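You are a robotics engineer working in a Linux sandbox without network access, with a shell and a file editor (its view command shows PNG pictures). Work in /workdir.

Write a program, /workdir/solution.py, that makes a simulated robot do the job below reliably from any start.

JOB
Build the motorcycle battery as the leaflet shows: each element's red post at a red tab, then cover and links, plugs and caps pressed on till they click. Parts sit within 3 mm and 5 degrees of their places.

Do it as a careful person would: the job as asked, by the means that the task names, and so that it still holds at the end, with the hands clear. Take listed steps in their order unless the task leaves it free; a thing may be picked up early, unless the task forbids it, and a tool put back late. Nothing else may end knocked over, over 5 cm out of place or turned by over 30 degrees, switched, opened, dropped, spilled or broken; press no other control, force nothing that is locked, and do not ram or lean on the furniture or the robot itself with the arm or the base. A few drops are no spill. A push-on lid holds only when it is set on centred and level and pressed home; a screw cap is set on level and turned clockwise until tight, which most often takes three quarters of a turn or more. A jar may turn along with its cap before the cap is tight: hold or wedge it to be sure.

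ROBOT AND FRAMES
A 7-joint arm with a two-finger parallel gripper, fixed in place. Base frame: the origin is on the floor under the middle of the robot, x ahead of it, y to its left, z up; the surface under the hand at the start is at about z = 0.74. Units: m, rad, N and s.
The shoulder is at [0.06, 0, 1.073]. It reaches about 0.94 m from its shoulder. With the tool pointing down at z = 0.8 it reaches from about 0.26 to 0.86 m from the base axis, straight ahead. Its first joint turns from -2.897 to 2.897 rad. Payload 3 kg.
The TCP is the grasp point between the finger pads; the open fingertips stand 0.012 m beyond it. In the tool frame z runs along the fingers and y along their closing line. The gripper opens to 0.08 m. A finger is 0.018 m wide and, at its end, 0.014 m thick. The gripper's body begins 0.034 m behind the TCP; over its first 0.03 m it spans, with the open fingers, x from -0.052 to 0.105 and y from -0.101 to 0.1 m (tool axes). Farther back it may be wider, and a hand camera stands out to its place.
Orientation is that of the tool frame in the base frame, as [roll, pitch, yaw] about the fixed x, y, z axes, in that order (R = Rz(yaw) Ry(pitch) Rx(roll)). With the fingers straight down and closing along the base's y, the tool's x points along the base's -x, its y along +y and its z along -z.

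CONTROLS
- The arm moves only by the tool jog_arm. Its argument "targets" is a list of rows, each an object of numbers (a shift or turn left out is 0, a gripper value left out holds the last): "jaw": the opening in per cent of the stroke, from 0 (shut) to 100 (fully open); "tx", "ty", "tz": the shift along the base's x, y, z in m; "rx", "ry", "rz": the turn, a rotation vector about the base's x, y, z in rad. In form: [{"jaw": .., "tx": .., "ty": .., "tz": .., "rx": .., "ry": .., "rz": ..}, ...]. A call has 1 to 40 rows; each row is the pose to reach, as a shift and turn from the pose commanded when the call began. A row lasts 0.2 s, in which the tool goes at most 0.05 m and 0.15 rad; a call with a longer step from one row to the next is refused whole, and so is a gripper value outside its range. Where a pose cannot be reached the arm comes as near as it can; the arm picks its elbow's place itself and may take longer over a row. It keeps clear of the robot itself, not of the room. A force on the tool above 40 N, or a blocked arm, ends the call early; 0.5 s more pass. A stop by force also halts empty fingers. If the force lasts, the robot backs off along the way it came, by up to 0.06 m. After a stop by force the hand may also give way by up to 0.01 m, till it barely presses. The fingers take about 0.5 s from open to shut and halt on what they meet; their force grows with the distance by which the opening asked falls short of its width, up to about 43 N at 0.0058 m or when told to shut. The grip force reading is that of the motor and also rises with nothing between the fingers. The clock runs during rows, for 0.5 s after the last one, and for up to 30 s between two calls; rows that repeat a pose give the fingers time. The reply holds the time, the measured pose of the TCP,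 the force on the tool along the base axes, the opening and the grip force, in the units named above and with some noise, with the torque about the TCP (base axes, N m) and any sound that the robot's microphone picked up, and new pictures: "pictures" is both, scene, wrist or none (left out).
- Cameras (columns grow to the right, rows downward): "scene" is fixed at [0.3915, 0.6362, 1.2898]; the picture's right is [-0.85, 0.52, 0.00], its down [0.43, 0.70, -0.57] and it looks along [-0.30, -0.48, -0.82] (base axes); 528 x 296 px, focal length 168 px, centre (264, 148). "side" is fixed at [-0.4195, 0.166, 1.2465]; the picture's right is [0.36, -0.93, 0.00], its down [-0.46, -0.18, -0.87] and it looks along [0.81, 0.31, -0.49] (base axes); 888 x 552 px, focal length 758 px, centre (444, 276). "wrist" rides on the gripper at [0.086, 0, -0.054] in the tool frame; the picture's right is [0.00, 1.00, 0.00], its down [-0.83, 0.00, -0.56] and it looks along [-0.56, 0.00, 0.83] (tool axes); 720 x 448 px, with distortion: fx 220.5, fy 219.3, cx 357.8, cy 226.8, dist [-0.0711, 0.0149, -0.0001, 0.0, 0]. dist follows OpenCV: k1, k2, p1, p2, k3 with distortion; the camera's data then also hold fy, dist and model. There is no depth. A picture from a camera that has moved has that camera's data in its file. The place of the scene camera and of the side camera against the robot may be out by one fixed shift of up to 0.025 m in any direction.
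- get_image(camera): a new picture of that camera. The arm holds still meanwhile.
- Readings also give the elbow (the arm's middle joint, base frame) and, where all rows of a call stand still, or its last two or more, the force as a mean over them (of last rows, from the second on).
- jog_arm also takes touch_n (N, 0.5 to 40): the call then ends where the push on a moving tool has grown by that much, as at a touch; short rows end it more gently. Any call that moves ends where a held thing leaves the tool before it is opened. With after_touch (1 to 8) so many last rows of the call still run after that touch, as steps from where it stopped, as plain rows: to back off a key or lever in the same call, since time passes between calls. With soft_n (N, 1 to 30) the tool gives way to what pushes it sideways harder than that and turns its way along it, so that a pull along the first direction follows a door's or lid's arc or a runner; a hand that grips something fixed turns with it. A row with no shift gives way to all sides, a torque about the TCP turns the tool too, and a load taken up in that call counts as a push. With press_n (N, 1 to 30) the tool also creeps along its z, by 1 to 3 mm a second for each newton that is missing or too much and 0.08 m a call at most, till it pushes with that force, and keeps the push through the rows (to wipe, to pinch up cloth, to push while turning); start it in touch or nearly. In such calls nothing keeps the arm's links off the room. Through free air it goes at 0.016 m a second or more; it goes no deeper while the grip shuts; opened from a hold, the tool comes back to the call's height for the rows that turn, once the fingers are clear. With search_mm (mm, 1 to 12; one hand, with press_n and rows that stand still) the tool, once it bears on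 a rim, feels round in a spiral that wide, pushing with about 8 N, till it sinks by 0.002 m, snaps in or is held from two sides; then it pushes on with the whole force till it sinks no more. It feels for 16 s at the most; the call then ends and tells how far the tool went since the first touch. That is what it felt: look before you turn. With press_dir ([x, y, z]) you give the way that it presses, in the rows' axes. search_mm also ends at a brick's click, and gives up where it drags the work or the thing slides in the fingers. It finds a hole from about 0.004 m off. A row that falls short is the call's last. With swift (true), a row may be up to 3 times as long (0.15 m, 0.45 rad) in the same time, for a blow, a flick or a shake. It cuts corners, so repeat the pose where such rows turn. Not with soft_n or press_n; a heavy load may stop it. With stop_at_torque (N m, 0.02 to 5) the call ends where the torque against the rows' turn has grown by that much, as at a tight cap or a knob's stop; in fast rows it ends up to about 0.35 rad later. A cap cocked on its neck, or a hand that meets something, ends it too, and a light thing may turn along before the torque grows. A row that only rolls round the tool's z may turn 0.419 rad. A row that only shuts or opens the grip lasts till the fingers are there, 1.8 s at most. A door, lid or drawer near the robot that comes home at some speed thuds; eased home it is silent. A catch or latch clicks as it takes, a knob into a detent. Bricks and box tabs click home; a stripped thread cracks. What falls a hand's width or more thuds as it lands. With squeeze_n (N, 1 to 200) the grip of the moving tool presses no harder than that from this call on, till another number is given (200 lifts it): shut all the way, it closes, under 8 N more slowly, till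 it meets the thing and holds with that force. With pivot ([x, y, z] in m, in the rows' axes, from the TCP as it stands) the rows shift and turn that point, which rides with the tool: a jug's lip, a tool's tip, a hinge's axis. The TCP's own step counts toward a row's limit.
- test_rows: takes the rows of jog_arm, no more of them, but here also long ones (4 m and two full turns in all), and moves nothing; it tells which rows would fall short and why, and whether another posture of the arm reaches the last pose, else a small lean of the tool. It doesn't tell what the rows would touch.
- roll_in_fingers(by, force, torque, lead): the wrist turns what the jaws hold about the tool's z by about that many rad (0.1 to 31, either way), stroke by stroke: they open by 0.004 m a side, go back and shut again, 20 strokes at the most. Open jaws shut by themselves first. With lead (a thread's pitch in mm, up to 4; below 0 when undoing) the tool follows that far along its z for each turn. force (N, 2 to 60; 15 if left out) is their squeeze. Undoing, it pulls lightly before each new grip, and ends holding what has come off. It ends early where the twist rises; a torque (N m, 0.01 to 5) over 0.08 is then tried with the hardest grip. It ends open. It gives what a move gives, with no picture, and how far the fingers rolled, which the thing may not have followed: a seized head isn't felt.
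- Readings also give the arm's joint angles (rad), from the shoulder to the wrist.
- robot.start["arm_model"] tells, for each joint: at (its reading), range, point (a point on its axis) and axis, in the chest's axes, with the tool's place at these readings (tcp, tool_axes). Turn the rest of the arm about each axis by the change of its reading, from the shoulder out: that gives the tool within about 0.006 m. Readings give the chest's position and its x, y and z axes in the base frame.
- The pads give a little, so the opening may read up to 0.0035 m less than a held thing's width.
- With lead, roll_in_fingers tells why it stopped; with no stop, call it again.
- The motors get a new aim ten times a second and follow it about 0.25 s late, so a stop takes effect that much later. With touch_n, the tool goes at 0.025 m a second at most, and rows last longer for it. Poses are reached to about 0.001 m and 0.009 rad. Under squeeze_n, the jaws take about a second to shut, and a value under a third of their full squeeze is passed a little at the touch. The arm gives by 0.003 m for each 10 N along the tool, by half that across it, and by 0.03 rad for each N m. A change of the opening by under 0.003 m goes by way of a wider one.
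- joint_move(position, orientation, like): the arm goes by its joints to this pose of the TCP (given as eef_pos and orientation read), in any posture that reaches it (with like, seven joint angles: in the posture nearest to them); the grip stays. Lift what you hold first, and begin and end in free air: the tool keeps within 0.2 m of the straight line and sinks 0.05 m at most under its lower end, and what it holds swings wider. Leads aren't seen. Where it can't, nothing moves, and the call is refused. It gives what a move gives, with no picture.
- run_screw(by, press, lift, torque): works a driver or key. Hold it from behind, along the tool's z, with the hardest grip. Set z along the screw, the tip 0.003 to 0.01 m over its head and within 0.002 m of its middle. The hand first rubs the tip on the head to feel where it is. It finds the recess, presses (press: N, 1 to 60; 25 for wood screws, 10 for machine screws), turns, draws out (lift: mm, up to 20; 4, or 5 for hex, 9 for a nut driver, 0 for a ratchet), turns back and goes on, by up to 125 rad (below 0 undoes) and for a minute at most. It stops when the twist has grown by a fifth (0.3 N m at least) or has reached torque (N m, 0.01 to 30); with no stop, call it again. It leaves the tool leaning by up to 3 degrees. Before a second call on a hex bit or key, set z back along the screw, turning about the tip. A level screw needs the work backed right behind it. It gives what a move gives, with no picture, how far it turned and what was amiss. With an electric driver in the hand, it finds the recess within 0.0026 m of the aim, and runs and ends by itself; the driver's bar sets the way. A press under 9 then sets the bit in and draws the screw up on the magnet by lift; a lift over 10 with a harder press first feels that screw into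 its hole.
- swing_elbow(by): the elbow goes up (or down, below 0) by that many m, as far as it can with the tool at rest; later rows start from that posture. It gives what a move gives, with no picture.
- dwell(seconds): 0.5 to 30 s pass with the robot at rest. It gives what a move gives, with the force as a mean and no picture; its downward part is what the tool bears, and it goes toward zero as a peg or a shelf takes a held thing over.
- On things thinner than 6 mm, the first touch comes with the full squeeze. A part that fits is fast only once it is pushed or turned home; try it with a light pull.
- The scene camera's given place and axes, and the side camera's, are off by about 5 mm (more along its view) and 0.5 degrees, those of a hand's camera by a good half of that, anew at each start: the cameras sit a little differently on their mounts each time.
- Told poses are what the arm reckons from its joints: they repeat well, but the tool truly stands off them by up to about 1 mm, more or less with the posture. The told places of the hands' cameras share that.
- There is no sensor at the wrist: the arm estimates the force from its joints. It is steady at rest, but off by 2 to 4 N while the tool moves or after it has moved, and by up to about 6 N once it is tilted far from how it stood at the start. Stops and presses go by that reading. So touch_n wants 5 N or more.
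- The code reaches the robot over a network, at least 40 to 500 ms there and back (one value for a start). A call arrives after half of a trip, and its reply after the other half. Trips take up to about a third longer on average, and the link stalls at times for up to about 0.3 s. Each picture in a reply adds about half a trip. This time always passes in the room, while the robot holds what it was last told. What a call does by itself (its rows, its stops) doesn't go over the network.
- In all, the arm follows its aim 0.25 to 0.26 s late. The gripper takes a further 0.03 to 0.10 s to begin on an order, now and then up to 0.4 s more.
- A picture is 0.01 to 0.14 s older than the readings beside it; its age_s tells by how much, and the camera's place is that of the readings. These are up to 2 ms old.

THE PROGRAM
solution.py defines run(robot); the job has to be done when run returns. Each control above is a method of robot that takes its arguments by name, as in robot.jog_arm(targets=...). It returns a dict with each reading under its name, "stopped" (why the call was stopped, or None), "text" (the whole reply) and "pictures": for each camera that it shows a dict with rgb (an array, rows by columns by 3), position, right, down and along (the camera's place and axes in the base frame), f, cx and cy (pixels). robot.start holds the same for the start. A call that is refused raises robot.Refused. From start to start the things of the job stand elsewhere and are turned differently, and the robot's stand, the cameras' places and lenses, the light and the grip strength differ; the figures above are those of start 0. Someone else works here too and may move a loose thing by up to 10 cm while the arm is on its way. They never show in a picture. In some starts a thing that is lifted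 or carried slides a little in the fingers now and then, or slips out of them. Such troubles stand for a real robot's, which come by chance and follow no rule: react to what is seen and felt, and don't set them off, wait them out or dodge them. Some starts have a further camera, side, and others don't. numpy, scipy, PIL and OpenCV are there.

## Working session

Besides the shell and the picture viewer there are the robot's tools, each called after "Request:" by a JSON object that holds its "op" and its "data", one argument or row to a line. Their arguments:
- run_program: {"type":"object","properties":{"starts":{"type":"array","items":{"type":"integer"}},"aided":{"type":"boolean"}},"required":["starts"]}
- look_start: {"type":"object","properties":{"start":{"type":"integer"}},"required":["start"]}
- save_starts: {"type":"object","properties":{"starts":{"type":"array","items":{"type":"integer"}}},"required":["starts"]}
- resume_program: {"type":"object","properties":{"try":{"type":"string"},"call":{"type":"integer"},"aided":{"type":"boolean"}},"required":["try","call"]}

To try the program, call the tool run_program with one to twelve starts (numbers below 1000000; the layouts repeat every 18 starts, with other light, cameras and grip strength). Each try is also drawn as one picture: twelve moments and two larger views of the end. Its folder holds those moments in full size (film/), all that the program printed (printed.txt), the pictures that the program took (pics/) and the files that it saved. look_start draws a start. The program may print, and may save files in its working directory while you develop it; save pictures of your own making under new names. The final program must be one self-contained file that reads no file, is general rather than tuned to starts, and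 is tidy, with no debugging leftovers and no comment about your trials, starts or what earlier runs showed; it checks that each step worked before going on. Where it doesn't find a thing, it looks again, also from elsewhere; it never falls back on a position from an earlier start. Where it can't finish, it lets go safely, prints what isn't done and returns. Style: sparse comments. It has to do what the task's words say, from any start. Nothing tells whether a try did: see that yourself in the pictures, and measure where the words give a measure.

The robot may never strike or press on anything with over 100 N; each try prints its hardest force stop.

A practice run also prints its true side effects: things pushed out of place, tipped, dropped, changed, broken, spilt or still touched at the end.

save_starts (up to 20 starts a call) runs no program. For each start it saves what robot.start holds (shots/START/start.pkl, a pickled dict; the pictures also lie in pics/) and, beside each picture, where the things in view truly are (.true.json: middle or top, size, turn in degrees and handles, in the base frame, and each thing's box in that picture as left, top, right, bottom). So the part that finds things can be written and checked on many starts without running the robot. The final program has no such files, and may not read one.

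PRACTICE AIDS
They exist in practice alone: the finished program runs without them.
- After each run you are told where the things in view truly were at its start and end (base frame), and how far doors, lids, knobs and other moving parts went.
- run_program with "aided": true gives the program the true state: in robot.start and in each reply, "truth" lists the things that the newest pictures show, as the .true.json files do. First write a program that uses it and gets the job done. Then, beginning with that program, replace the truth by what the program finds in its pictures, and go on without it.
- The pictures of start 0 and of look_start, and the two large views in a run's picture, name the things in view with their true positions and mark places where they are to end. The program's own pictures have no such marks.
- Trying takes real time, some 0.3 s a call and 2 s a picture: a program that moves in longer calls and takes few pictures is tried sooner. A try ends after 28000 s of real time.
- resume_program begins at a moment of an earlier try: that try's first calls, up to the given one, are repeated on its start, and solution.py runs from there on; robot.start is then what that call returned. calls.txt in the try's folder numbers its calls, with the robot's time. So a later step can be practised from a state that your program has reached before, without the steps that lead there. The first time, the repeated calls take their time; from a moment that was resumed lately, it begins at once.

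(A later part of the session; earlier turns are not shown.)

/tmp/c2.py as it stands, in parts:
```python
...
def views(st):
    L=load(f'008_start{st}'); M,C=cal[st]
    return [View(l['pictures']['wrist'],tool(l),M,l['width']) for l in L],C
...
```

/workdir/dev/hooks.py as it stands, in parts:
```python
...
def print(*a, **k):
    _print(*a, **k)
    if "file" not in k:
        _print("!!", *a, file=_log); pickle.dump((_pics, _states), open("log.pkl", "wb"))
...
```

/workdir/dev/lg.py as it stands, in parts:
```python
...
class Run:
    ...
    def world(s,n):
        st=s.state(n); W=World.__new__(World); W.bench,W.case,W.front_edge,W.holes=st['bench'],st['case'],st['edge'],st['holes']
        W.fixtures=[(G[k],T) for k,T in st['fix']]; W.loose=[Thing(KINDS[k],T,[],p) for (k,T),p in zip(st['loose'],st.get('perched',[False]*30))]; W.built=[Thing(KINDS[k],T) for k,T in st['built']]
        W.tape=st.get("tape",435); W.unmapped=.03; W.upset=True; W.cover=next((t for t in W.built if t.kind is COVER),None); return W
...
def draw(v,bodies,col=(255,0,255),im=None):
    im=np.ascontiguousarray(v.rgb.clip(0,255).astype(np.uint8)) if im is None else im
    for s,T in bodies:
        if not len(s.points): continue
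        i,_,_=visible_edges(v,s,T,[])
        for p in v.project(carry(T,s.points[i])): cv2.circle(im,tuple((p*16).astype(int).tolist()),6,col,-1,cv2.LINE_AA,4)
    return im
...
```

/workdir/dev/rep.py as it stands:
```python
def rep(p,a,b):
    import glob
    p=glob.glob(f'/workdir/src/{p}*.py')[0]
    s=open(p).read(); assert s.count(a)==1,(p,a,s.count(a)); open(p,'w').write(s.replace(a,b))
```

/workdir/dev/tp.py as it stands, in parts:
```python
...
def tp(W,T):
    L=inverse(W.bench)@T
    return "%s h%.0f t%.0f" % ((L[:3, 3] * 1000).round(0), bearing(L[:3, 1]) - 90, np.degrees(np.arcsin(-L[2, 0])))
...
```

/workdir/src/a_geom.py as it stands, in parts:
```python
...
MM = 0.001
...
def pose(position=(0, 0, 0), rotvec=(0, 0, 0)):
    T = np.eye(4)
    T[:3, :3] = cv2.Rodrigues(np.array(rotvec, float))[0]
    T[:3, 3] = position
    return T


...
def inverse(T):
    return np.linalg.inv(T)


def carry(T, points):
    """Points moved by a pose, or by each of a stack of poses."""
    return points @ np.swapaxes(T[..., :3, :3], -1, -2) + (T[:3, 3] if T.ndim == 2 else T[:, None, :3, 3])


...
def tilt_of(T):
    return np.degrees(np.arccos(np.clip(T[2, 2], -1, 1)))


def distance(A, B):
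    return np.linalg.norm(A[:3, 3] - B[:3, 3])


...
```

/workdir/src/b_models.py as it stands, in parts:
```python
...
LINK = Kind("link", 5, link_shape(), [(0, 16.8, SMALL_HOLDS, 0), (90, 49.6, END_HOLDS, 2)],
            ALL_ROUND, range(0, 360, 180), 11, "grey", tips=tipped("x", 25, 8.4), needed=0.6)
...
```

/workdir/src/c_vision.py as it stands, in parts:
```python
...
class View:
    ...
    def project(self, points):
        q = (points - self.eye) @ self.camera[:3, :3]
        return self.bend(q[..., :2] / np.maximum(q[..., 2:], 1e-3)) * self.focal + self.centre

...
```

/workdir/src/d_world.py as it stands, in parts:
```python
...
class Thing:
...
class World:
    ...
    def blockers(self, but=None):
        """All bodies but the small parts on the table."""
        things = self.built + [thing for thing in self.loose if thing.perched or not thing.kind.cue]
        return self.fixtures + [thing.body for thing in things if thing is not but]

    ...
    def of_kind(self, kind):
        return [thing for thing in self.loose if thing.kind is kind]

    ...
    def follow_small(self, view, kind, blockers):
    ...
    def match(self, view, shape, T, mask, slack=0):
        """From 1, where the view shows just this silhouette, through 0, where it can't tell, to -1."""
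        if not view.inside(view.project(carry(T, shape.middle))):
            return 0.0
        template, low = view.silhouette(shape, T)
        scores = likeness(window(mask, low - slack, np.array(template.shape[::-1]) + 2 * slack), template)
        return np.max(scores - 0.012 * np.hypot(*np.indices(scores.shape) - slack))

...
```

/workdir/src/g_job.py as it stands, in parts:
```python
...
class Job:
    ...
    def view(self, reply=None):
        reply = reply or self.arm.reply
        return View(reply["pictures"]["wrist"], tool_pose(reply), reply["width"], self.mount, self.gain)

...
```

```bash
cd /workdir && grep -n "link" runs/031_start71/trace.txt | cut -c1-220 | sed -n 1,200p | tail -90; cat runs/031_start71/printed.txt | tail -20
```

```text
182:   plan link [ 280.  -101.2   11.5] up1 cost1.3 pick [ 280.  -101.2   26. ] h-268 t0 place [-65.9  25.8 140.3] h-180 t0 seat cpu0.9
185:   plan link [ 279.  -100.7   11.5] up1 cost1.1 pick [ 279.  -100.7   26. ] h-268 t0 place [-65.9  25.8 140.3] h-180 t0 seat cpu0.3
200:   SEATED link 1-2 sup1.00 [-0.5  0.2  0.   0.   0.   0.7]
201:   plan link [ 430.4 -150.7   11.5] up1 cost3.4 pick [ 430.4 -150.7   26. ] h33 t15 place [  0.5  25.9 140.2] h-180 t15 seat cpu0.6
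204:   plan link [ 429.8 -151.3   11.5] up1 cost3.0 pick [ 429.8 -151.3   26. ] h33 t15 place [  0.5  25.9 140.2] h-180 t15 seat cpu0.2
219:   SEATED link 3-4 sup0.96 [-0.2 -0.1  0.   0.   0.   0.6]
220:   plan link [208.  -53.8  11.5] up1 cost10.7 pick [208.  -53.8  13.5] h-190 t0 place [300.  -96.   13.5] h54 t0 stopover cpu3.1
223:   plan link [208.6 -53.3  11.5] up1 cost10.7 pick [208.6 -53.3  13.5] h-190 t0 place [300.  -96.   13.5] h54 t0 stopover cpu2.3
237:   plan link [300.  -96.1  11.5] up1 cost0.9 pick [300.  -96.1  24.5] h-216 t0 place [ 66.5  25.7 138.7] h-180 t0 seat cpu0.4
240:   plan link [300.2 -95.6  11.5] up1 cost0.9 pick [300.2 -95.6  24.5] h-216 t0 place [ 66.5  25.7 138.7] h-180 t0 seat cpu0.2
245:!! link 5-6: stopped in row 7: the held thing left the tool; the commanded pose is now the measured one
257:   EXAMINE link [ 284.9 -126.9    8.4] sup0.72 n530 [] cpu5.4
258:   plan link [164.6 -39.1  11.5] up1 cost11.2 pick [164.6 -39.1  13.5] h-182 t0 place [220.  -16.   13.5] h54 t0 stopover cpu2.2
263:   plan link [164.7 -39.1  11.5] up1 cost10.9 pick [164.7 -39.1  13.5] h-182 t0 place [220.  -16.   13.5] h54 t0 stopover cpu1.8
278:   plan link [219.7 -16.3  11.5] up1 cost1.0 pick [219.7 -16.3  24.5] h-216 t0 place [ 66.5  25.7 138.7] h-180 t0 seat cpu0.5
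281:   plan link [220.  -16.1  11.5] up1 cost0.9 pick [220.  -16.1  24.5] h-216 t0 place [ 66.5  25.7 138.7] h-180 t0 seat cpu0.3
297:   SEATED link 5-6 sup0.98 [-0.5  0.9  0.   0.   0.   0.2]
298:   plan link [352.4 -40.2  11.5] up1 cost7.1 pick [352.4 -40.2  15. ] h52 t15 place [-32.8 -26.6 128.7] h90 t15 seat cpu0.4
301:   plan link [352.  -40.8  11.5] up1 cost6.8 pick [352.  -40.8  15. ] h52 t15 place [-32.8 -26.6 128.7] h90 t15 seat cpu0.2
316:   SEATED link 2-3 sup0.90 [-0.2 -0.3  0.   0.   0.  -0.1]
317:   plan link [ 286.  -126.9    8.4] up0 cost20.0 pick [ 286.9 -125.7   15.9] h56 t15 place [220.  -18.6  15.8] h-90 t-50 stopover cpu3.3
323:   plan link [ 284.5 -127.3    8.4] up0 cost62.6 pick [ 284.6 -112.2   22.9] h90 t-30 place [344.9 -96.   22.9] h-180 t-30 pinch cpu3.1
342:   EXAMINE link [360.1 -95.8  10.7] sup0.76 n421 [] cpu4.8
343:   plan link [ 365.7 -103.6    8.9] up-0 cost16.1 pick [ 365.7 -102.2   16.4] h-270 t25 place [221.9 -17.7  15.8] h-42 t-40 stopover cpu2.8
350:   plan link [366.  -88.1   8.4] up0 cost26.0 pick [366.  -95.6  15.9] h-270 t15 place [ 323.8 -162.5   15.9] h-240 t15 stopover cpu3.3
356:   plan link [ 365.9 -103.5    8.4] up0 cost15.9 pick [ 365.9 -102.    15.9] h-270 t25 place [221.9 -17.7  15.8] h-42 t-40 stopover cpu3.1
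362:   plan link [365.9 -87.9   8.4] up0 cost26.0 pick [365.9 -95.4  15.9] h-270 t15 place [ 323.8 -162.5   15.9] h-240 t15 stopover cpu3.5
368:   plan link [ 365.8 -104.2    8.4] up0 cost15.9 pick [ 365.8 -102.7   15.9] h-269 t25 place [221.9 -17.7  15.8] h-42 t-40 stopover cpu3.6
374:   plan link [365.8 -88.1   8.4] up0 cost26.0 pick [365.9 -95.6  15.9] h-270 t15 place [ 323.8 -162.5   15.9] h-240 t15 stopover cpu3.5
380:   plan link [ 365.9 -103.4    8.4] up0 cost15.9 pick [ 365.9 -101.9   15.9] h-270 t25 place [221.9 -17.7  15.8] h-42 t-40 stopover cpu3.7
386:   plan link [366.  -88.1   8.4] up0 cost26.0 pick [366.  -95.6  15.9] h-270 t15 place [ 323.8 -162.5   15.9] h-240 t15 stopover cpu3.3
392:!! link 4-5: no way was found to take the link
403:   EXAMINE link [ 365.5 -104.1    8.4] sup0.89 n413 [] cpu6.5
404:   plan link [ 365.9 -103.6    8.6] up0 cost16.1 pick [ 365.9 -101.9   16. ] h-269 t24 place [221.9 -17.7  15.8] h-42 t-40 stopover cpu3.5
411:   plan link [366.2 -87.4   8.4] up0 cost26.0 pick [366.2 -94.9  15.9] h-270 t15 place [ 323.8 -162.5   15.9] h-240 t15 stopover cpu3.7
417:   plan link [ 365.6 -104.1    8.4] up0 cost15.9 pick [ 365.5 -102.6   15.9] h-269 t25 place [221.9 -17.7  15.8] h-42 t-40 stopover cpu3.1
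423:   plan link [366.  -88.1   8.4] up0 cost26.0 pick [366.  -95.6  15.9] h-270 t15 place [ 323.8 -162.5   15.9] h-240 t15 stopover cpu2.9
429:   plan link [ 365.4 -104.1    8.4] up0 cost15.9 pick [ 365.4 -102.6   15.9] h-269 t25 place [221.9 -17.7  15.8] h-42 t-40 stopover cpu4.2
435:   plan link [365.8 -88.3   8.4] up0 cost26.0 pick [365.8 -95.8  15.9] h-270 t15 place [ 323.8 -162.5   15.9] h-240 t15 stopover cpu2.8
438:   plan link [ 365.7 -103.3    8.4] up0 cost15.9 pick [ 365.7 -101.8   15.9] h-270 t25 place [221.9 -17.7  15.8] h-42 t-40 stopover cpu3.0
454:   plan link [220.4 -17.8  11.5] up1 cost0.9 pick [220.4 -17.8  24.5] h48 t0 place [ 32.9 -26.3 138.6] h-180 t0 seat cpu0.2
457:   plan link [220.7 -17.4  11.5] up1 cost0.9 pick [220.7 -17.4  24.5] h48 t0 place [ 32.9 -26.3 138.6] h-180 t0 seat cpu0.2
472:   SEATED link 4-5 sup0.99 [-0.5  0.   0.   0.   0.   0.5]
element 4: stopped in row 6: the held thing left the tool; the commanded pose is now the measured one
link 5-6: stopped in row 7: the held thing left the tool; the commanded pose is now the measured one
link 4-5: no way was found to take the link
the battery is built
calls 551 real 1332 s cpu 204 mem 521
```

```bash
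cd /workdir && cat dev/hooks.py && cat dev/lg.py && cat dev/tp.py
```

```text
# DEV HOOKS
import re, pickle, time, traceback, io
np.set_printoptions(suppress=True, precision=1, linewidth=200)
_run = run
_log = open("trace.txt", "w", buffering=1) if __name__ != "offline" else None
CAP = 2700; _q = [0]; _n = [0]; _pics = []; _J = [None]; _t0 = time.time()
def T_(*a): print(*a, file=_log)
def bp(T):
    W = _J[0].world
    if W is None: return (T[:3, 3] * 1000).round(1)
    L = inverse(W.bench) @ T
    return (L[:3, 3] * 1000).round(1)
def tp(T):
    W = _J[0].world
    L = T if W is None else inverse(W.bench) @ T
    return "%s h%.0f t%.0f" % ((L[:3, 3] * 1000).round(1), bearing(L[:3, 1]) - 90, np.degrees(np.arcsin(-L[2, 0])))
def d6(T): return np.r_[T[:3, 3] * 1000, np.degrees(rotvec(T))].round(1)
class Spy:
    def __init__(s, r): s._r = r; s.start = r.start; s.Refused = r.Refused
    def __getattr__(s, name):
        def call(**k):
            if time.time() - _t0 > CAP: raise RuntimeError("dev time cap")
            l = getattr(s._r, name)(**k); _n[0] += 1
            if name == "joint_move": T_("   UNTANGLE", np.array(_q[0]).round(2).tolist(), "->", np.array(l["joint angles"]).round(2).tolist(), l["stopped"])
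            if name != "test_rows": _q[0] = l["joint angles"]
            if name == "test_rows":
                if "every row is in reach" not in l["text"]: T_(_n[0], "test", l["text"][:200].replace("\n", " "))
                return l
            T_(_n[0], "t%.0f/%.0f" % (l["time"], time.time() - _t0), len(k.get("targets", ())), {a: b for a, b in k.items() if a != "targets"} or "", tp(tool_pose(l)), "w%.1f" % (l["width"] * 1000), "F", np.array(l["wrist_force"]), re.sub(r"stopped in row (\d+): the force on the tool changed by as much.*", r"touch\1", l["stopped"] or ""), l.get("heard") or "")
            if l.get("pictures"):
                l["n"] = _n[0]
                _pics.append({a: ({c: {x: y for x, y in p.items() if x != "rgb"} for c, p in b.items()} if a == "pictures" else b) for a, b in l.items()})
                cv2.imwrite("v%04d.png" % _n[0], np.ascontiguousarray(l["pictures"]["wrist"]["rgb"][..., ::-1]))
            return l
        return call
def wrap(cls, name, after):
    f = getattr(cls, name)
    def g(s, *a, **k):
        t = time.process_time(); r = f(s, *a, **k); after(s, r, a, time.process_time() - t); return r
    setattr(cls, name, g)
_states = {}
def state():
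    J = _J[0]; W = J.world
    return dict(mount=J.mount, gain=J.gain, bench=W.bench, case=W.case, edge=W.front_edge, tape=W.tape, holes=W.holes, fix=[({id(CASE): "CASE", id(NEST): "NEST", id(NEXT_STATION): "NEXT_STATION", id(LEAFLET): "LEAFLET", id(STRIP): "STRIP", id(POCKET): "POCKET"}[id(s)], T) for s, T in W.fixtures],
                loose=[(t.kind.name, t.pose) for t in W.loose], perched=[t.perched for t in W.loose], built=[(t.kind.name, t.pose) for t in W.built], held=J.held and (J.held.kind.name, J.held.pose))
def _obs(s, r, a, t):
    T_("   saw", [len(s.of_kind(k)) for k in (ELEMENT, COVER, LINK, PLUG, RED_CAP, BLUE_CAP)], "cpu%.1f" % t); _states[_n[0]] = state()
wrap(World, "observe", _obs)
wrap(Planner, "plan", lambda s, r, a, t: T_("   plan none") if r is None else T_("   plan", r.thing.kind.name, bp(pose(r.thing.middle)), "up%.0f" % r.thing.pose[2, 2], "cost%.1f" % r.cost, "pick", tp(r.pick), "place", tp(r.place), r.way, "cpu%.1f" % t))
_mg = Job.measure_grip
def _mg2(s, view, *a):
    b = s.held.pose; _states[_n[0]] = state(); _mg(s, view, *a)
    T_("   grip", d6(s.held.pose @ inverse(b)), "sup%.2f" % fit([view], s.held.kind.shape, view.tool @ s.held.pose, (.1, 0, 0, 0, 0, 0), reaches=(1.5,))[1]); _states[_n[0]] = state()
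Job.measure_grip = _mg2
wrap(Job, "locate_battery", lambda s, r, a, t: T_("   battery", d6(inverse(s.world.bench) @ (s.world.cover.pose if s.world.cover else s.world.case))))
wrap(Job, "take_aim", lambda s, r, a, t: T_("   aim", tp(r)))
_fit = fit; _lastfit = [None]; _lastsearch = [None]
def fit(*a, **k):
    _lastfit[0] = _fit(*a, **k); return _lastfit[0]
wrap(World, "search_pose", lambda s, r, a, t: _lastsearch.__setitem__(0, r))
def _seated(s, r, a, t):
    T_("   SEATED" if r else "   NOT SEATED", a[1].name, "sup%.2f" % _lastfit[0][1], d6(inverse(s.target(a[1])) @ _lastfit[0][0])); _states[_n[0]] = state()
wrap(Job, "shows_seated", _seated)
wrap(Job, "get_bearings", lambda s, r, a, t: T_("   mount", d6(inverse(NOMINAL_MOUNT) @ s.mount), "bench", d6(s.world.bench), "edge", s.world.front_edge, s.world.tape, [d6(inverse(s.world.bench) @ T) for _, T in s.world.fixtures[3:5]]))
wrap(World, "examine", lambda s, r, a, t: (T_("   EXAMINE", a[0].name, bp(pose(a[2])), "sup%.2f n%d" % _lastsearch[0][1:], [(bp(pose(x.middle)).tolist(), round(tilt_of(x.pose))) for x in s.loose if x.perched], "cpu%.1f" % t), _exam.append((_n[0], a[0].name, a[2]))))
_exam = []
wrap(Job, "__init__", lambda s, r, a, t: _J.__setitem__(0, s))
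_print = print
def print(*a, **k):
    _print(*a, **k)
    if "file" not in k:
        _print("!!", *a, file=_log); pickle.dump((_pics, _states), open("log.pkl", "wb"))
def run(robot):
    try:
        _run(Spy(robot))
    except Exception:
        print(traceback.format_exc()[-900:])
    finally:
        pickle.dump((_pics, _states), open("log.pkl", "wb")); print("calls", _n[0], "real %.0f s cpu %.0f mem %d" % (time.time() - _t0, time.process_time(), __import__("resource").getrusage(0).ru_maxrss // 1000))

if RES:
    def _resumed(s):
        _, st = pickle.load(open("/workdir/runs/%s/log.pkl" % RES.split(":")[0], "rb"))
        st = st[max(k for k in st if k <= int(RES.split(":")[1]))]
        K = {k.name: k for k in (ELEMENT, COVER) + SMALL_KINDS}
        W = s.world = World.__new__(World); s.mount, s.gain = st["mount"], st["gain"]
        W.bench, W.case, W.front_edge, W.holes, W.tape = st["bench"], st["case"], st["edge"], st["holes"], st["tape"]
        W.fixtures = [(globals()[k], T) for k, T in st["fix"]]; W.loose = [Thing(K[k], T, [], p) for (k, T), p in zip(st["loose"], st["perched"])]; W.built = [Thing(K[k], T) for k, T in st["built"]]
        W.unmapped = .03; W.upset = False; W.cover = next((t for t in W.built if t.kind is COVER), None); s.planner = Planner(W, s.arm)
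        s.arm.clicked = sum(t.kind.clicks for t in W.built); _states[0] = state()
    Job.get_bearings = _resumed
    _fill = Job.fill; _sv = Job.survey
    def _survey(s, *a, **k):
        if a or k: _sv(s, *a, **k)
    Job.survey = _survey
    def _fill2(s, seat):
        if len(s.filled) < len(s.world.built): s.filled.append(seat)
        else: _fill(s, seat)
    Job.fill = _fill2
if LAST:
    _lo = leaflet_order
    leaflet_order = lambda: _lo()[:LAST]
if DROP:
    import random as _random
    _move = Arm.move; _rng = _random.Random()
    _dropped = []
    def _move2(s, *goals, **k):
        J = _J[0]; h = J.held
        if h is not None and re.search(DROPKIND, h.kind.name) and _dropped.count(len(J.world.built)) < 1 and "stride" not in k and _rng.random() < DROP:
            way = between(s.pose, goals[0], 5 * MM); T = _rng.choice(way)
            _move(s, T); _dropped.append(len(J.world.built))
            s.send([s.pose] * 4, min(80, J.width + 12)); s.send([shift(z=30) @ s.pose], 0)
            T_("!! DEV DROP", h.kind.name, "from", bp(T @ h.pose)); raise Trouble("dev drop")
        _move(s, *goals, **k)
    Arm.move = _move2
if RES and LAST == 6:
    _build = Job.get_bearings
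    def _gb(s):
        _build(s); s.find_large(leaflet_order()[len(s.world.built)], np.r_[s.arm.pose[:2, 3], TABLE])
    Job.get_bearings = _gb
"""load a run of the full program: view(n), world state(n)"""
import sys,time; sys.path.insert(0,'/workdir/dev')
from dv import *
G=globals(); src(G,'a_','b_','c_','d_','e_','f_','g_')
KINDS={k.name:k for k in (ELEMENT,COVER)+SMALL_KINDS}
class Run:
    def __init__(s,name):
        s.d=sorted(glob.glob(f'/workdir/runs/{name}*'),key=len)[0]
        p,s.states=pickle.load(open(s.d+'/log.pkl','rb')); s.pics={l['n']:l for l in p}
    def state(s,n): return s.states[max([k for k in s.states if k<=n] or [min(s.states)])]
    def reply(s,n):
        l=s.pics[n]; l['pictures']['wrist']['rgb']=cv2.imread(s.d+'/v%04d.png'%n)[...,::-1]; return l
    def view(s,n):
        l=s.reply(n); st=s.state(max(n,6)); return View(l['pictures']['wrist'],tool_pose(l),l['width'],st['mount'],st['gain'])
    def world(s,n):
        st=s.state(n); W=World.__new__(World); W.bench,W.case,W.front_edge,W.holes=st['bench'],st['case'],st['edge'],st['holes']
        W.fixtures=[(G[k],T) for k,T in st['fix']]; W.loose=[Thing(KINDS[k],T,[],p) for (k,T),p in zip(st['loose'],st.get('perched',[False]*30))]; W.built=[Thing(KINDS[k],T) for k,T in st['built']]
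        W.tape=st.get("tape",435); W.unmapped=.03; W.upset=True; W.cover=next((t for t in W.built if t.kind is COVER),None); return W
    def held(s,n):
        h=s.state(n)['held']; return h and Thing(KINDS[h[0]],h[1])
def draw(v,bodies,col=(255,0,255),im=None):
    im=np.ascontiguousarray(v.rgb.clip(0,255).astype(np.uint8)) if im is None else im
    for s,T in bodies:
        if not len(s.points): continue
        i,_,_=visible_edges(v,s,T,[])
        for p in v.project(carry(T,s.points[i])): cv2.circle(im,tuple((p*16).astype(int).tolist()),6,col,-1,cv2.LINE_AA,4)
    return im
def ov(view,items,size=480,pad=12,box=None,reach=1.5,gamma=1):
    F=[(find_edges(view,s,T,b,reach),T) for s,T,b in items]
    px=np.vstack([view.project(carry(T,f[0])) for f,T in F]); st=np.concatenate([f[3] for f,T in F]); got=np.vstack([f[1] for f,T in F])
    if box is None:
        if not len(px): return np.zeros((size,size,3),np.uint8)
        lo=np.maximum(px.min(0)-pad,0).astype(int);hi=np.minimum(px.max(0)+pad,view.size).astype(int)
    else: lo,hi=np.array(box[:2]),np.array(box[2:])
    k=size/max(hi-lo)
    im=cv2.resize(255*(view.rgb[lo[1]:hi[1],lo[0]:hi[0]]/255)**gamma,None,fx=k,fy=k,interpolation=cv2.INTER_CUBIC).clip(0,255).astype(np.uint8)
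    for p,s,q in zip(px,st,got):
        ok=s>0.3 and np.linalg.norm(p-q)<0.8
        cv2.circle(im,tuple((((p-lo+.5)*k-.5)*16).astype(int).tolist()),20,(0,255,0) if ok else (255,0,255),-1,cv2.LINE_AA,4)
    return im
def d6(T): return np.r_[T[:3, 3] * 1000, np.degrees(rotvec(T))].round(1)
exec(open('/workdir/dev/lg.py').read())
class A:
    pose=pose((.4,.4,1))@pointing(90)
    def can_reach(s,*g): return True
def tp(W,T):
    L=inverse(W.bench)@T
    return "%s h%.0f t%.0f" % ((L[:3, 3] * 1000).round(0), bearing(L[:3, 1]) - 90, np.degrees(np.arcsin(-L[2, 0])))
np.set_printoptions(suppress=True,precision=1,linewidth=200)
SEATS={s.name:s for s in leaflet_order()}
def target(W,seat): return (W.cover.pose if seat.kind.cue else W.case)@seat.place
```

```bash
cd /workdir && sed -n 342,364p runs/031_start71/trace.txt | cut -c1-200; sed -n 432,445p runs/031_start71/trace.txt | cut -c1-200
```

```text
   EXAMINE link [360.1 -95.8  10.7] sup0.76 n421 [] cpu4.8
   plan link [ 365.7 -103.6    8.9] up-0 cost16.1 pick [ 365.7 -102.2   16.4] h-270 t25 place [221.9 -17.7  15.8] h-42 t-40 stopover cpu2.8
299 t674/774 2  [330.8 -86.6  96.5] h-15 t15 w79.6 F [-2.1 -0.3 -1.2]  
300 t679/778 21 {'pictures': 'wrist'} [ 365.8 -102.    95.8] h90 t25 w79.6 F [-1.4  0.5  0.9]  
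   saw [0, 0, 2, 6, 1, 1] cpu0.5
302 t681/781 4  [ 365.6 -101.6  139. ] h90 t25 w79.6 F [-1.7  2.5  1.2]  
303 t683/783 5 {'pictures': 'wrist'} [ 364.8 -159.1  137.3] h-270 t5 w79.6 F [-0.9  1.6 -1.1]  
   saw [0, 0, 1, 6, 1, 1] cpu0.5
   plan link [366.  -88.1   8.4] up0 cost26.0 pick [366.  -95.6  15.9] h-270 t15 place [ 323.8 -162.5   15.9] h-240 t15 stopover cpu3.3
306 t690/793 8 {'pictures': 'wrist'} [366.3 -95.4  96.4] h-270 t15 w79.6 F [-1.2  1.6 -0.3]  
   saw [0, 0, 2, 6, 1, 1] cpu0.5
308 t693/796 4  [366.2 -94.9 137.1] h-270 t15 w79.6 F [-2.1  0.5  0.2]  
309 t695/799 4 {'pictures': 'wrist'} [ 365.3 -143.2  138.8] h-270 t5 w79.6 F [-1.5 -0.1 -1.2]  
   saw [0, 0, 1, 6, 1, 1] cpu0.5
   plan link [ 365.9 -103.5    8.4] up0 cost15.9 pick [ 365.9 -102.    15.9] h-270 t25 place [221.9 -17.7  15.8] h-42 t-40 stopover cpu3.1
312 t702/808 9 {'pictures': 'wrist'} [ 365.9 -101.    95.3] h-270 t25 w79.6 F [-2.3  0.6  0.5]  
   saw [0, 0, 2, 6, 1, 1] cpu0.5
314 t705/810 4  [ 365.9 -101.3  137.1] h-270 t25 w79.6 F [-0.9  1.7  0. ]  
315 t707/813 5 {'pictures': 'wrist'} [ 365.1 -157.6  138.1] h-270 t6 w79.6 F [-2.3  0.3 -0.9]  
   saw [0, 0, 1, 6, 1, 1] cpu0.5
   plan link [365.9 -87.9   8.4] up0 cost26.0 pick [365.9 -95.4  15.9] h-270 t15 place [ 323.8 -162.5   15.9] h-240 t15 stopover cpu3.5
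318 t714/824 8 {'pictures': 'wrist'} [365.7 -95.5  95.4] h-270 t15 w79.6 F [-1.9  1.   0.6]  
   saw [0, 0, 2, 6, 1, 1] cpu0.6
385 t864/1016 4  [ 365.3 -101.9  137.6] h-270 t25 w79.6 F [-2.2  0.8  0.1]  
386 t866/1018 5 {'pictures': 'wrist'} [ 364.8 -159.   137.9] h-270 t5 w79.6 F [-0.4 -0.4 -1.2]  
   saw [0, 0, 1, 7, 1, 1] cpu0.6
   plan link [365.8 -88.3   8.4] up0 cost26.0 pick [365.8 -95.8  15.9] h-270 t15 place [ 323.8 -162.5   15.9] h-240 t15 stopover cpu2.8
389 t873/1025 8 {'pictures': 'wrist'} [365.6 -95.4  95.6] h-270 t15 w79.6 F [-2.1 -0.7 -0.2]  
   saw [0, 0, 1, 7, 1, 1] cpu0.5
   plan link [ 365.7 -103.3    8.4] up0 cost15.9 pick [ 365.7 -101.8   15.9] h-270 t25 place [221.9 -17.7  15.8] h-42 t-40 stopover cpu3.0
392 t880/1032 9  [ 365.9 -102.1   38.2] h90 t25 w61.5 F [-2.1  1.9  1.3]  
393 t882/1033 6 {'touch_n': 9} [ 366.5 -102.    15.4] h90 t25 w61.5 F [-3.1  2.6  0.1]  
394 t883/1034 3  [ 366.5 -102.    15.5] h90 t25 w49.6 F [-3.2  2.3  0.2]  
395 t885/1035 4  [ 365.8 -102.7   78.2] h-270 t25 w49.6 F [-1.7 -0.1  0.2]  
396 t891/1040 26 {'pictures': 'wrist'} [222.3 -17.   75.9] h-42 t-40 w49.3 F [-1.2 -1.1 -0.8]  
   grip [-1.5  0.2  1.3  0.  -3.2 -0.2] sup0.71
397 t895/1044 8  [221.  -17.7  33.6] h-43 t-43 w49.3 F [-1.4 -0.7  0.4]  
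```

```bash
cd /workdir && cat > /tmp/a.py <<'E'
exec(open('/workdir/dev/tp.py').read())
R=Run('031_start71')
ims=[]
for n,prev in ((300,299),(303,300),(306,303)):
    v=R.view(n); W=R.world(n)
    links=W.of_kind(LINK)
    print(n,[((inverse(W.bench)@pose(t.middle))[:3,3]*1000).round(1).tolist() for t in links],[round(tilt_of(t.pose)) for t in links])
    c=v.project(carry(W.bench,np.array([366,-100,8])*MM)).astype(int)
    im=draw(v,[t.body for t in links])
    raw=np.ascontiguousarray(v.rgb.clip(0,255).astype(np.uint8))
    crop=lambda i: cv2.resize(i[max(0,c[1]-70):c[1]+70,c[0]-70:c[0]+70],(420,420),interpolation=cv2.INTER_CUBIC)
    ims.append(np.vstack([crop(raw),crop(im)]))
cv2.imwrite('/workdir/pics/loop71.png',np.hstack(ims)[...,::-1])
E
python3 /tmp/a.py
```

```text
300 [[365.7, -103.6, 8.9], [366.0, -88.1, 8.4]] [90, 90]
303 [[366.0, -88.1, 8.4]] [90]
306 [[366.0, -88.1, 8.4], [365.9, -103.5, 8.4]] [90, 90]
```

View /workdir/pics/loop71.png

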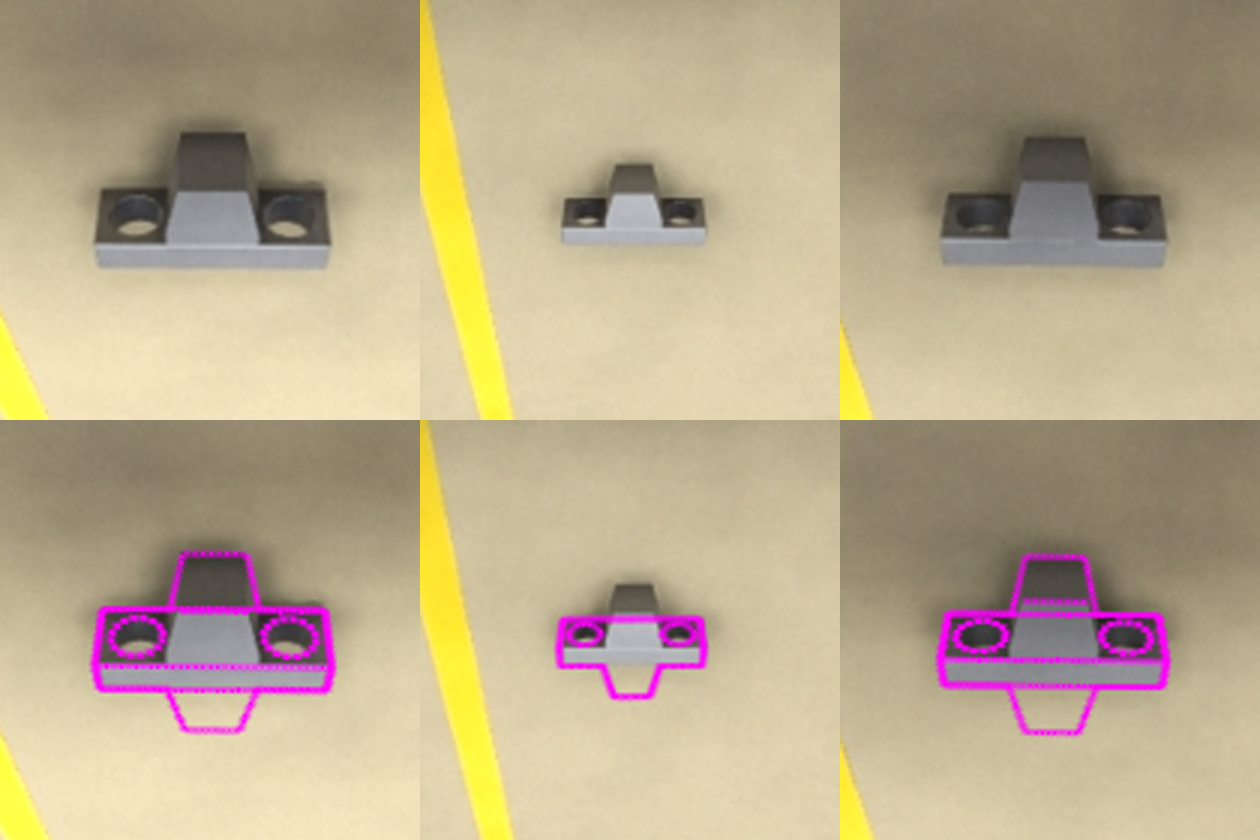

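```bash
cd /workdir && cat > /tmp/a.py <<'E'
exec(open('/workdir/dev/tp.py').read())
R=Run('031_start71')
ims=[]
_fit=fit
def fit(views,shape,*a,**k):
    r=_fit(views,shape,*a,**k)
    if shape is LINK.shape:
        v=views[0]
        print('   fit',((inverse(W.bench)@pose(carry(r[0],shape.middle)))[:3,3]*1000).round(1),'tilt',round(tilt_of(r[0])),'sup %.2f n %d'%r[1:], 'match %.2f'%W.match(v,shape,r[0],v.masks['grey']))
    return r
print(LINK.needed)
for n,prev in ((300,299),(303,300),(306,303)):
    v=R.view(n); W=R.world(prev)
    print(n,[((inverse(W.bench)@pose(t.middle))[:3,3]*1000).round(1).tolist() for t in W.of_kind(LINK)])
    W.follow_small(v,LINK,W.blockers())
    c=v.project(carry(W.bench,np.array([366,-100,8])*MM)).astype(int)
    m=((v.masks['grey']+1)*127).astype(np.uint8)
    crop=lambda i: cv2.resize(i[max(0,c[1]-70):c[1]+70,c[0]-70:c[0]+70],(420,420),interpolation=cv2.INTER_NEAREST)
    ims.append(crop(m))
cv2.imwrite('/workdir/pics/loop71m.png',np.hstack(ims))
E
python3 /tmp/a.py; cat src/c_vision.py | sed -n 1,140p
```

```text
0.6
300 [[365.7, -87.6, 8.4], [365.4, -103.5, 8.4]]
   fit [366.  -91.   11.5] tilt 0 sup 0.39 n 184 match 0.39
   fit [ 367.8 -103.4   11.5] tilt 180 sup 0.38 n 144 match 0.38
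   fit [ 366.9 -100.     8.4] tilt 90 sup 0.26 n 184 match 0.58
   fit [366.  -88.1   8.4] tilt 90 sup 0.69 n 144 match 0.47
   fit [ 366.1 -103.5    8.4] tilt 90 sup 0.72 n 184 match 0.71
303 [[365.7, -103.6, 8.9], [366.0, -88.1, 8.4]]
   fit [365.2 -91.8  11.5] tilt 0 sup 0.35 n 184 match 0.32
   fit [ 365.3 -104.4   11.5] tilt 180 sup 0.40 n 144 match 0.28
   fit [ 365.2 -103.9    8.4] tilt 90 sup 0.56 n 184 match 0.48
   fit [365.3 -89.    8.4] tilt 90 sup 0.55 n 144 match 0.35
   fit [ 365.2 -104.4    8.9] tilt 90 sup 0.56 n 184 match 0.46
   fit [365.3 -89.4   8.4] tilt 90 sup 0.57 n 144 match 0.26
306 [[366.0, -88.1, 8.4]]
   fit [366.  -91.6  11.5] tilt 0 sup 0.38 n 184 match 0.47
   fit [ 366.8 -102.5   11.5] tilt 180 sup 0.44 n 144 match 0.45
   fit [ 365.9 -103.5    8.4] tilt 90 sup 0.69 n 184 match 0.84
   fit [365.8 -88.2   8.4] tilt 90 sup 0.68 n 144 match 0.48
   fit [365.8 -88.2   8.4] tilt 90 sup 0.68 n 144 match 0.48


# ---------------------------------------------------------------- pictures

NOMINAL_MOUNT = shift(86, 0, -54.7) @ turn("y", -34.2) @ turn("z", 90)
TABLE_COLOUR = np.array([195, 182, 150], np.float32)
EDGE_NOISE, BLEED = 0.7, 0.4


class View:
    """A picture from the hand's camera, with the tool's pose and opening when it was taken."""

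    def __init__(self, picture, tool, width, mount, gain):
        self.rgb = picture["rgb"] * np.asarray(gain, np.float32)
        self.focal = np.array([picture["f"], picture.get("fy", picture["f"])])
        self.centre = np.array([picture["cx"], picture["cy"]]) - 0.5
        self.dist = np.asarray(picture.get("dist", np.zeros(5)), float)
        self.size = np.array(self.rgb.shape[1::-1])
        self.tool, self.hand = tool, hand_shape(round(width / MM))
        self.camera = tool @ mount
        self.masks = {}

    @property
    def eye(self):
        return self.camera[:3, 3]

    def mounted(self, mount):
        view = copy.copy(self)
        view.camera = self.tool @ mount
        return view

    def bend(self, xy):
        k1, k2, p1, p2, k3 = self.dist
        x, y = xy[..., 0], xy[..., 1]
        r2 = np.minimum(x * x + y * y, 9.0)
        radial = 1 + r2 * (k1 + r2 * (k2 + r2 * k3))
        return np.stack([x * radial + 2 * p1 * x * y + p2 * (r2 + 2 * x * x),
                         y * radial + p1 * (r2 + 2 * y * y) + 2 * p2 * x * y], -1)

    def project(self, points):
        q = (points - self.eye) @ self.camera[:3, :3]
        return self.bend(q[..., :2] / np.maximum(q[..., 2:], 1e-3)) * self.focal + self.centre

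    def unbend(self, pixels):
        bent = (np.asarray(pixels, float) - self.centre) / self.focal
        xy = bent.copy()
        for _ in range(10):
            xy += bent - self.bend(xy)
        return xy

    def on_level(self, pixels, z):
        """Where the sight lines of the pixels reach a height."""
        xy = self.unbend(pixels)
        rays = np.concatenate([xy, np.ones_like(xy[..., :1])], -1) @ self.camera[:3, :3].T
        return self.eye + rays * (z - self.eye[2]) / np.minimum(rays[..., 2:], -1e-3)

    def inside(self, pixels, border=3):
        return np.all((pixels >= border) & (pixels <= self.size - 1 - border), -1)

    def sample(self, pixels):
        pixels = np.asarray(pixels, np.float32)
        return cv2.remap(self.rgb, pixels[..., 0], pixels[..., 1], cv2.INTER_CUBIC, borderMode=cv2.BORDER_REPLICATE)

    def hidden(self, points, blockers, margin=0.7 * MM):
        hidden = ~self.inside(self.project(points))
        for shape, T in [(self.hand, self.tool), *blockers]:
            back = inverse(T)
            hidden |= shape.hides(carry(back, self.eye), carry(back, points), margin)
        return hidden

    def coloured(self, cue):
        r, g, b = np.moveaxis(cv2.GaussianBlur(self.rgb, (0, 0), 0.7), -1, 0)
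        total = r + g + b + 30
        if cue == "red":
            return (r - g) / total > 0.17
        if cue == "blue":
            return (b - r) / total > 0.12
        if cue == "yellow":
            return ((g - b) / total > 0.15) & (g > 0.6 * r)
        if cue in ("lead", "bright grey"):
            tint = cv2.GaussianBlur((b - r) / total, (0, 0), 1)
            return (tint > (-0.008 if cue == "lead" else -0.04)) & (tint < 0.06) & (total > 270) & (total < 750)
        return ((b - r > -0.048 * total) | (total < 240) & (b - r > -0.07 * total)) & (b - r < 0.1 * total)

    def blobs(self, cue, least=5, but=()):
        """The middles of the patches of a colour, but for where certain bodies are."""
        mask = self.coloured(cue).astype(np.uint8)
        if but:
            pixels = np.argwhere(mask)
            mask[tuple(pixels.T)] = ~self.hidden(self.on_level(pixels[:, ::-1], TABLE), but, 4 * MM)
        _, _, stats, middles = cv2.connectedComponentsWithStats(mask)
        return middles[1:][stats[1:, cv2.CC_STAT_AREA] >= least]

    def silhouette(self, shape, T, border=3, bores=True):
        """A small image of the shape, 1 inside and -1 in a band around it, and the pixel of its first corner."""
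        pixels = [self.project(carry(T, corners)) for corners in shape.corners]
        low = np.floor(np.vstack(pixels).min(0)).astype(int) - border
        size = np.minimum(np.ceil(np.vstack(pixels).max(0)).astype(int) + border + 1 - low, 300)

        def drawn(polygons):
            fine = np.zeros(3 * size[::-1], np.uint8)
            for corners in polygons:
                cv2.fillConvexPoly(fine, cv2.convexHull(np.round(3 * (corners - low) + 1).astype(np.int32)), 1)
            return fine[1::3, 1::3].astype(np.float32)

        inner, holes = drawn(pixels), drawn(self.project(carry(T, rim)) for rim in shape.bores if bores)
        return inner * (2 - holes) - cv2.dilate(inner, np.ones((2 * border - 1,) * 2, np.uint8)), low


def edge_maps(view, cue, known):
    """For each of eight directions, how clear an edge the view shows close to a colour, but for on known bodies."""
    level = np.log(view.rgb + 25)
    dx, dy = (cv2.Sobel(level, cv2.CV_32F, *order) / 8 for order in ((1, 0), (0, 1)))
    doubled = np.mean((dx + 1j * dy) ** 2, -1)
    slope = np.sqrt(np.abs(doubled))
    clear = (slope / np.maximum(cv2.dilate(slope, np.ones((3, 3))), 0.05)) ** 2
    clear *= cv2.dilate(cv2.erode(view.coloured(cue).astype(np.uint8), np.ones((3, 3))), np.ones((9, 9)))
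    for shape, T in known:
        template, low = view.silhouette(shape, T, 2, bores=False)
        clear *= window(np.abs(template), -low, view.size) == 0
    return np.array([clear * np.cos(np.angle(doubled) / 2 - k * np.pi / 8) ** 8 for k in range(8)], np.float32)


def edge_score(view, maps, shape, spot, turns, offsets, blur):
    """How well a shape's edges meet those of the maps, for each of its turns and the offsets (mm) from a spot."""
    maps = np.sqrt(np.array([cv2.GaussianBlur(image, (0, 0), blur) for image in maps]) * blur + 0.02)
    maps -= 0.7 * maps.mean(0) + 0.3 * maps.min()
    points = shape.points[::4] - shape.middle
    along, face, other = shape.along[::4], shape.face[::4], shape.other[::4]
    to_pixels = np.swapaxes(turns, 1, 2) @ (view.project(spot + np.eye(3) * MM) - view.project(spot))
    sight = unit(view.eye - spot) @ turns
    front, second, tangent = sight @ face.T, sight @ other.T, along @ to_pixels
    weight = np.where(front * second > 0, 0.6 * (np.sum(face * other, 1) < 0.7), 1) * (np.maximum(front, second) > 0.1)
    weight = weight * np.linalg.norm(tangent, axis=-1)
    weight = (weight / np.sqrt(weight.sum(1, keepdims=True) + 1e-6)).astype(np.float32)
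    direction = np.round(np.arctan2(tangent[..., 0], -tangent[..., 1]) * 8 / np.pi).astype(int) % 8
    cells = direction * maps[0].size + np.round(points / MM @ to_pixels).astype(int) @ [1, view.size[0]]
    middles = np.round(view.project(spot + offsets * MM)).astype(int) @ [1, view.size[0]]
    return sum(maps.take(cells[:, i, None] + middles, mode="clip") * weight[:, i, None] for i in range(len(points)))
```

View /workdir/pics/loop71m.png

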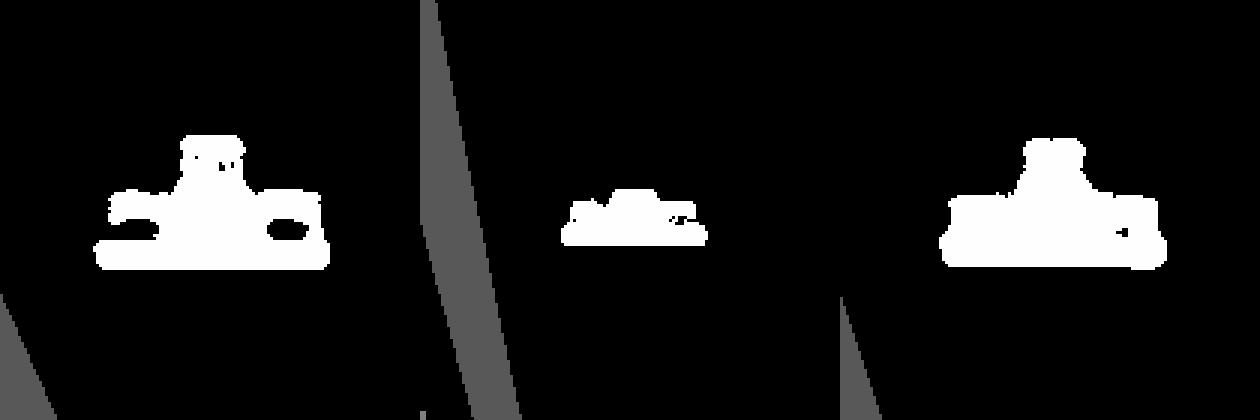

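```bash
cd /workdir && cp src/d_world.py /tmp/d_old.py && python3 - <<'E'
import sys; sys.path.insert(0,'dev')
from rep import rep
rep('d_','''        earlier = list(dict.fromkeys(old for thing in nearby for old in thing.views))
''','''        guesses += [thing.pose for thing in nearby if thing.is_same(Thing(kind, T))]
        earlier = list(dict.fromkeys(old for thing in nearby for old in thing.views))
''')
rep('d_','''    def overlaps(self, other):
''','''    def is_same(self, other):
        """Whether two sightings of small parts are too close to each other to be two parts."""
        return np.linalg.norm(self.middle - other.middle) < 15 * MM or distance(self.pose, other.pose) < 9 * MM

    def overlaps(self, other):
''')
rep('d_','''                if thing is None or any(np.linalg.norm(thing.middle - other.middle) < 15 * MM for other in seen):
''','''                if thing is None or any(thing.is_same(other) for other in seen):
''')
rep('d_','''            replaced = any(np.linalg.norm(thing.middle - new.middle) < 15 * MM for new in seen)
''','''            replaced = any(thing.is_same(new) for new in seen)
''')
rep('g_','''            seen = [other for other in self.world.of_kind(kind)
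                    if view in other.views and np.linalg.norm(other.middle - expected) < 15 * MM]
''','''            seen = [other for other in self.world.of_kind(kind)
                    if view in other.views and np.linalg.norm(other.middle - expected) < 15 * MM]
''')
E
grep -n "def distance" -A3 src/a_geom.py; sed -n '/^LINK = /,+3p;/^PLUG = /,+3p;/^RED_CAP/,+3p' src/b_models.py; sed -n '/^class Kind/,/^$/p' src/b_models.py; nproc
```

```text
76:def distance(A, B):
77-    return np.linalg.norm(A[:3, 3] - B[:3, 3])
78-
79-
LINK = Kind("link", 5, link_shape(), [(0, 16.8, SMALL_HOLDS, 0), (90, 49.6, END_HOLDS, 2)],
            ALL_ROUND, range(0, 360, 180), 11, "grey", tips=tipped("x", 25, 8.4), needed=0.6)
PLUG = Kind("plug", 6, plug_shape(), [(0, 18.3, SMALL_HOLDS, 0)],
PLUG = Kind("plug", 6, plug_shape(), [(0, 18.3, SMALL_HOLDS, 0)],
            ALL_ROUND, range(0, 360, 10), 9, "yellow", clicks=True)
            ALL_ROUND, range(0, 360, 10), 9, "yellow", clicks=True)
RED_CAP, BLUE_CAP = (Kind(f"{colour} cap", 1, cap_shape(colour), [(0, 19, SMALL_HOLDS, 0)],
RED_CAP, BLUE_CAP = (Kind(f"{colour} cap", 1, cap_shape(colour), [(0, 19, SMALL_HOLDS, 0)],
                          ALL_ROUND, range(0, 360, 10), 11, colour, clicks=True, tips=tipped("y", 15, 9.5))
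                          ALL_ROUND, range(0, 360, 10), 11, colour, clicks=True, tips=tipped("y", 15, 9.5))
                     for colour in ("red", "blue"))
SMALL_KINDS = (PLUG, RED_CAP, BLUE_CAP, LINK)
class Kind:
    """A sort of part, with the ways it may rest, be held and be set in (mm, degrees).

2
```

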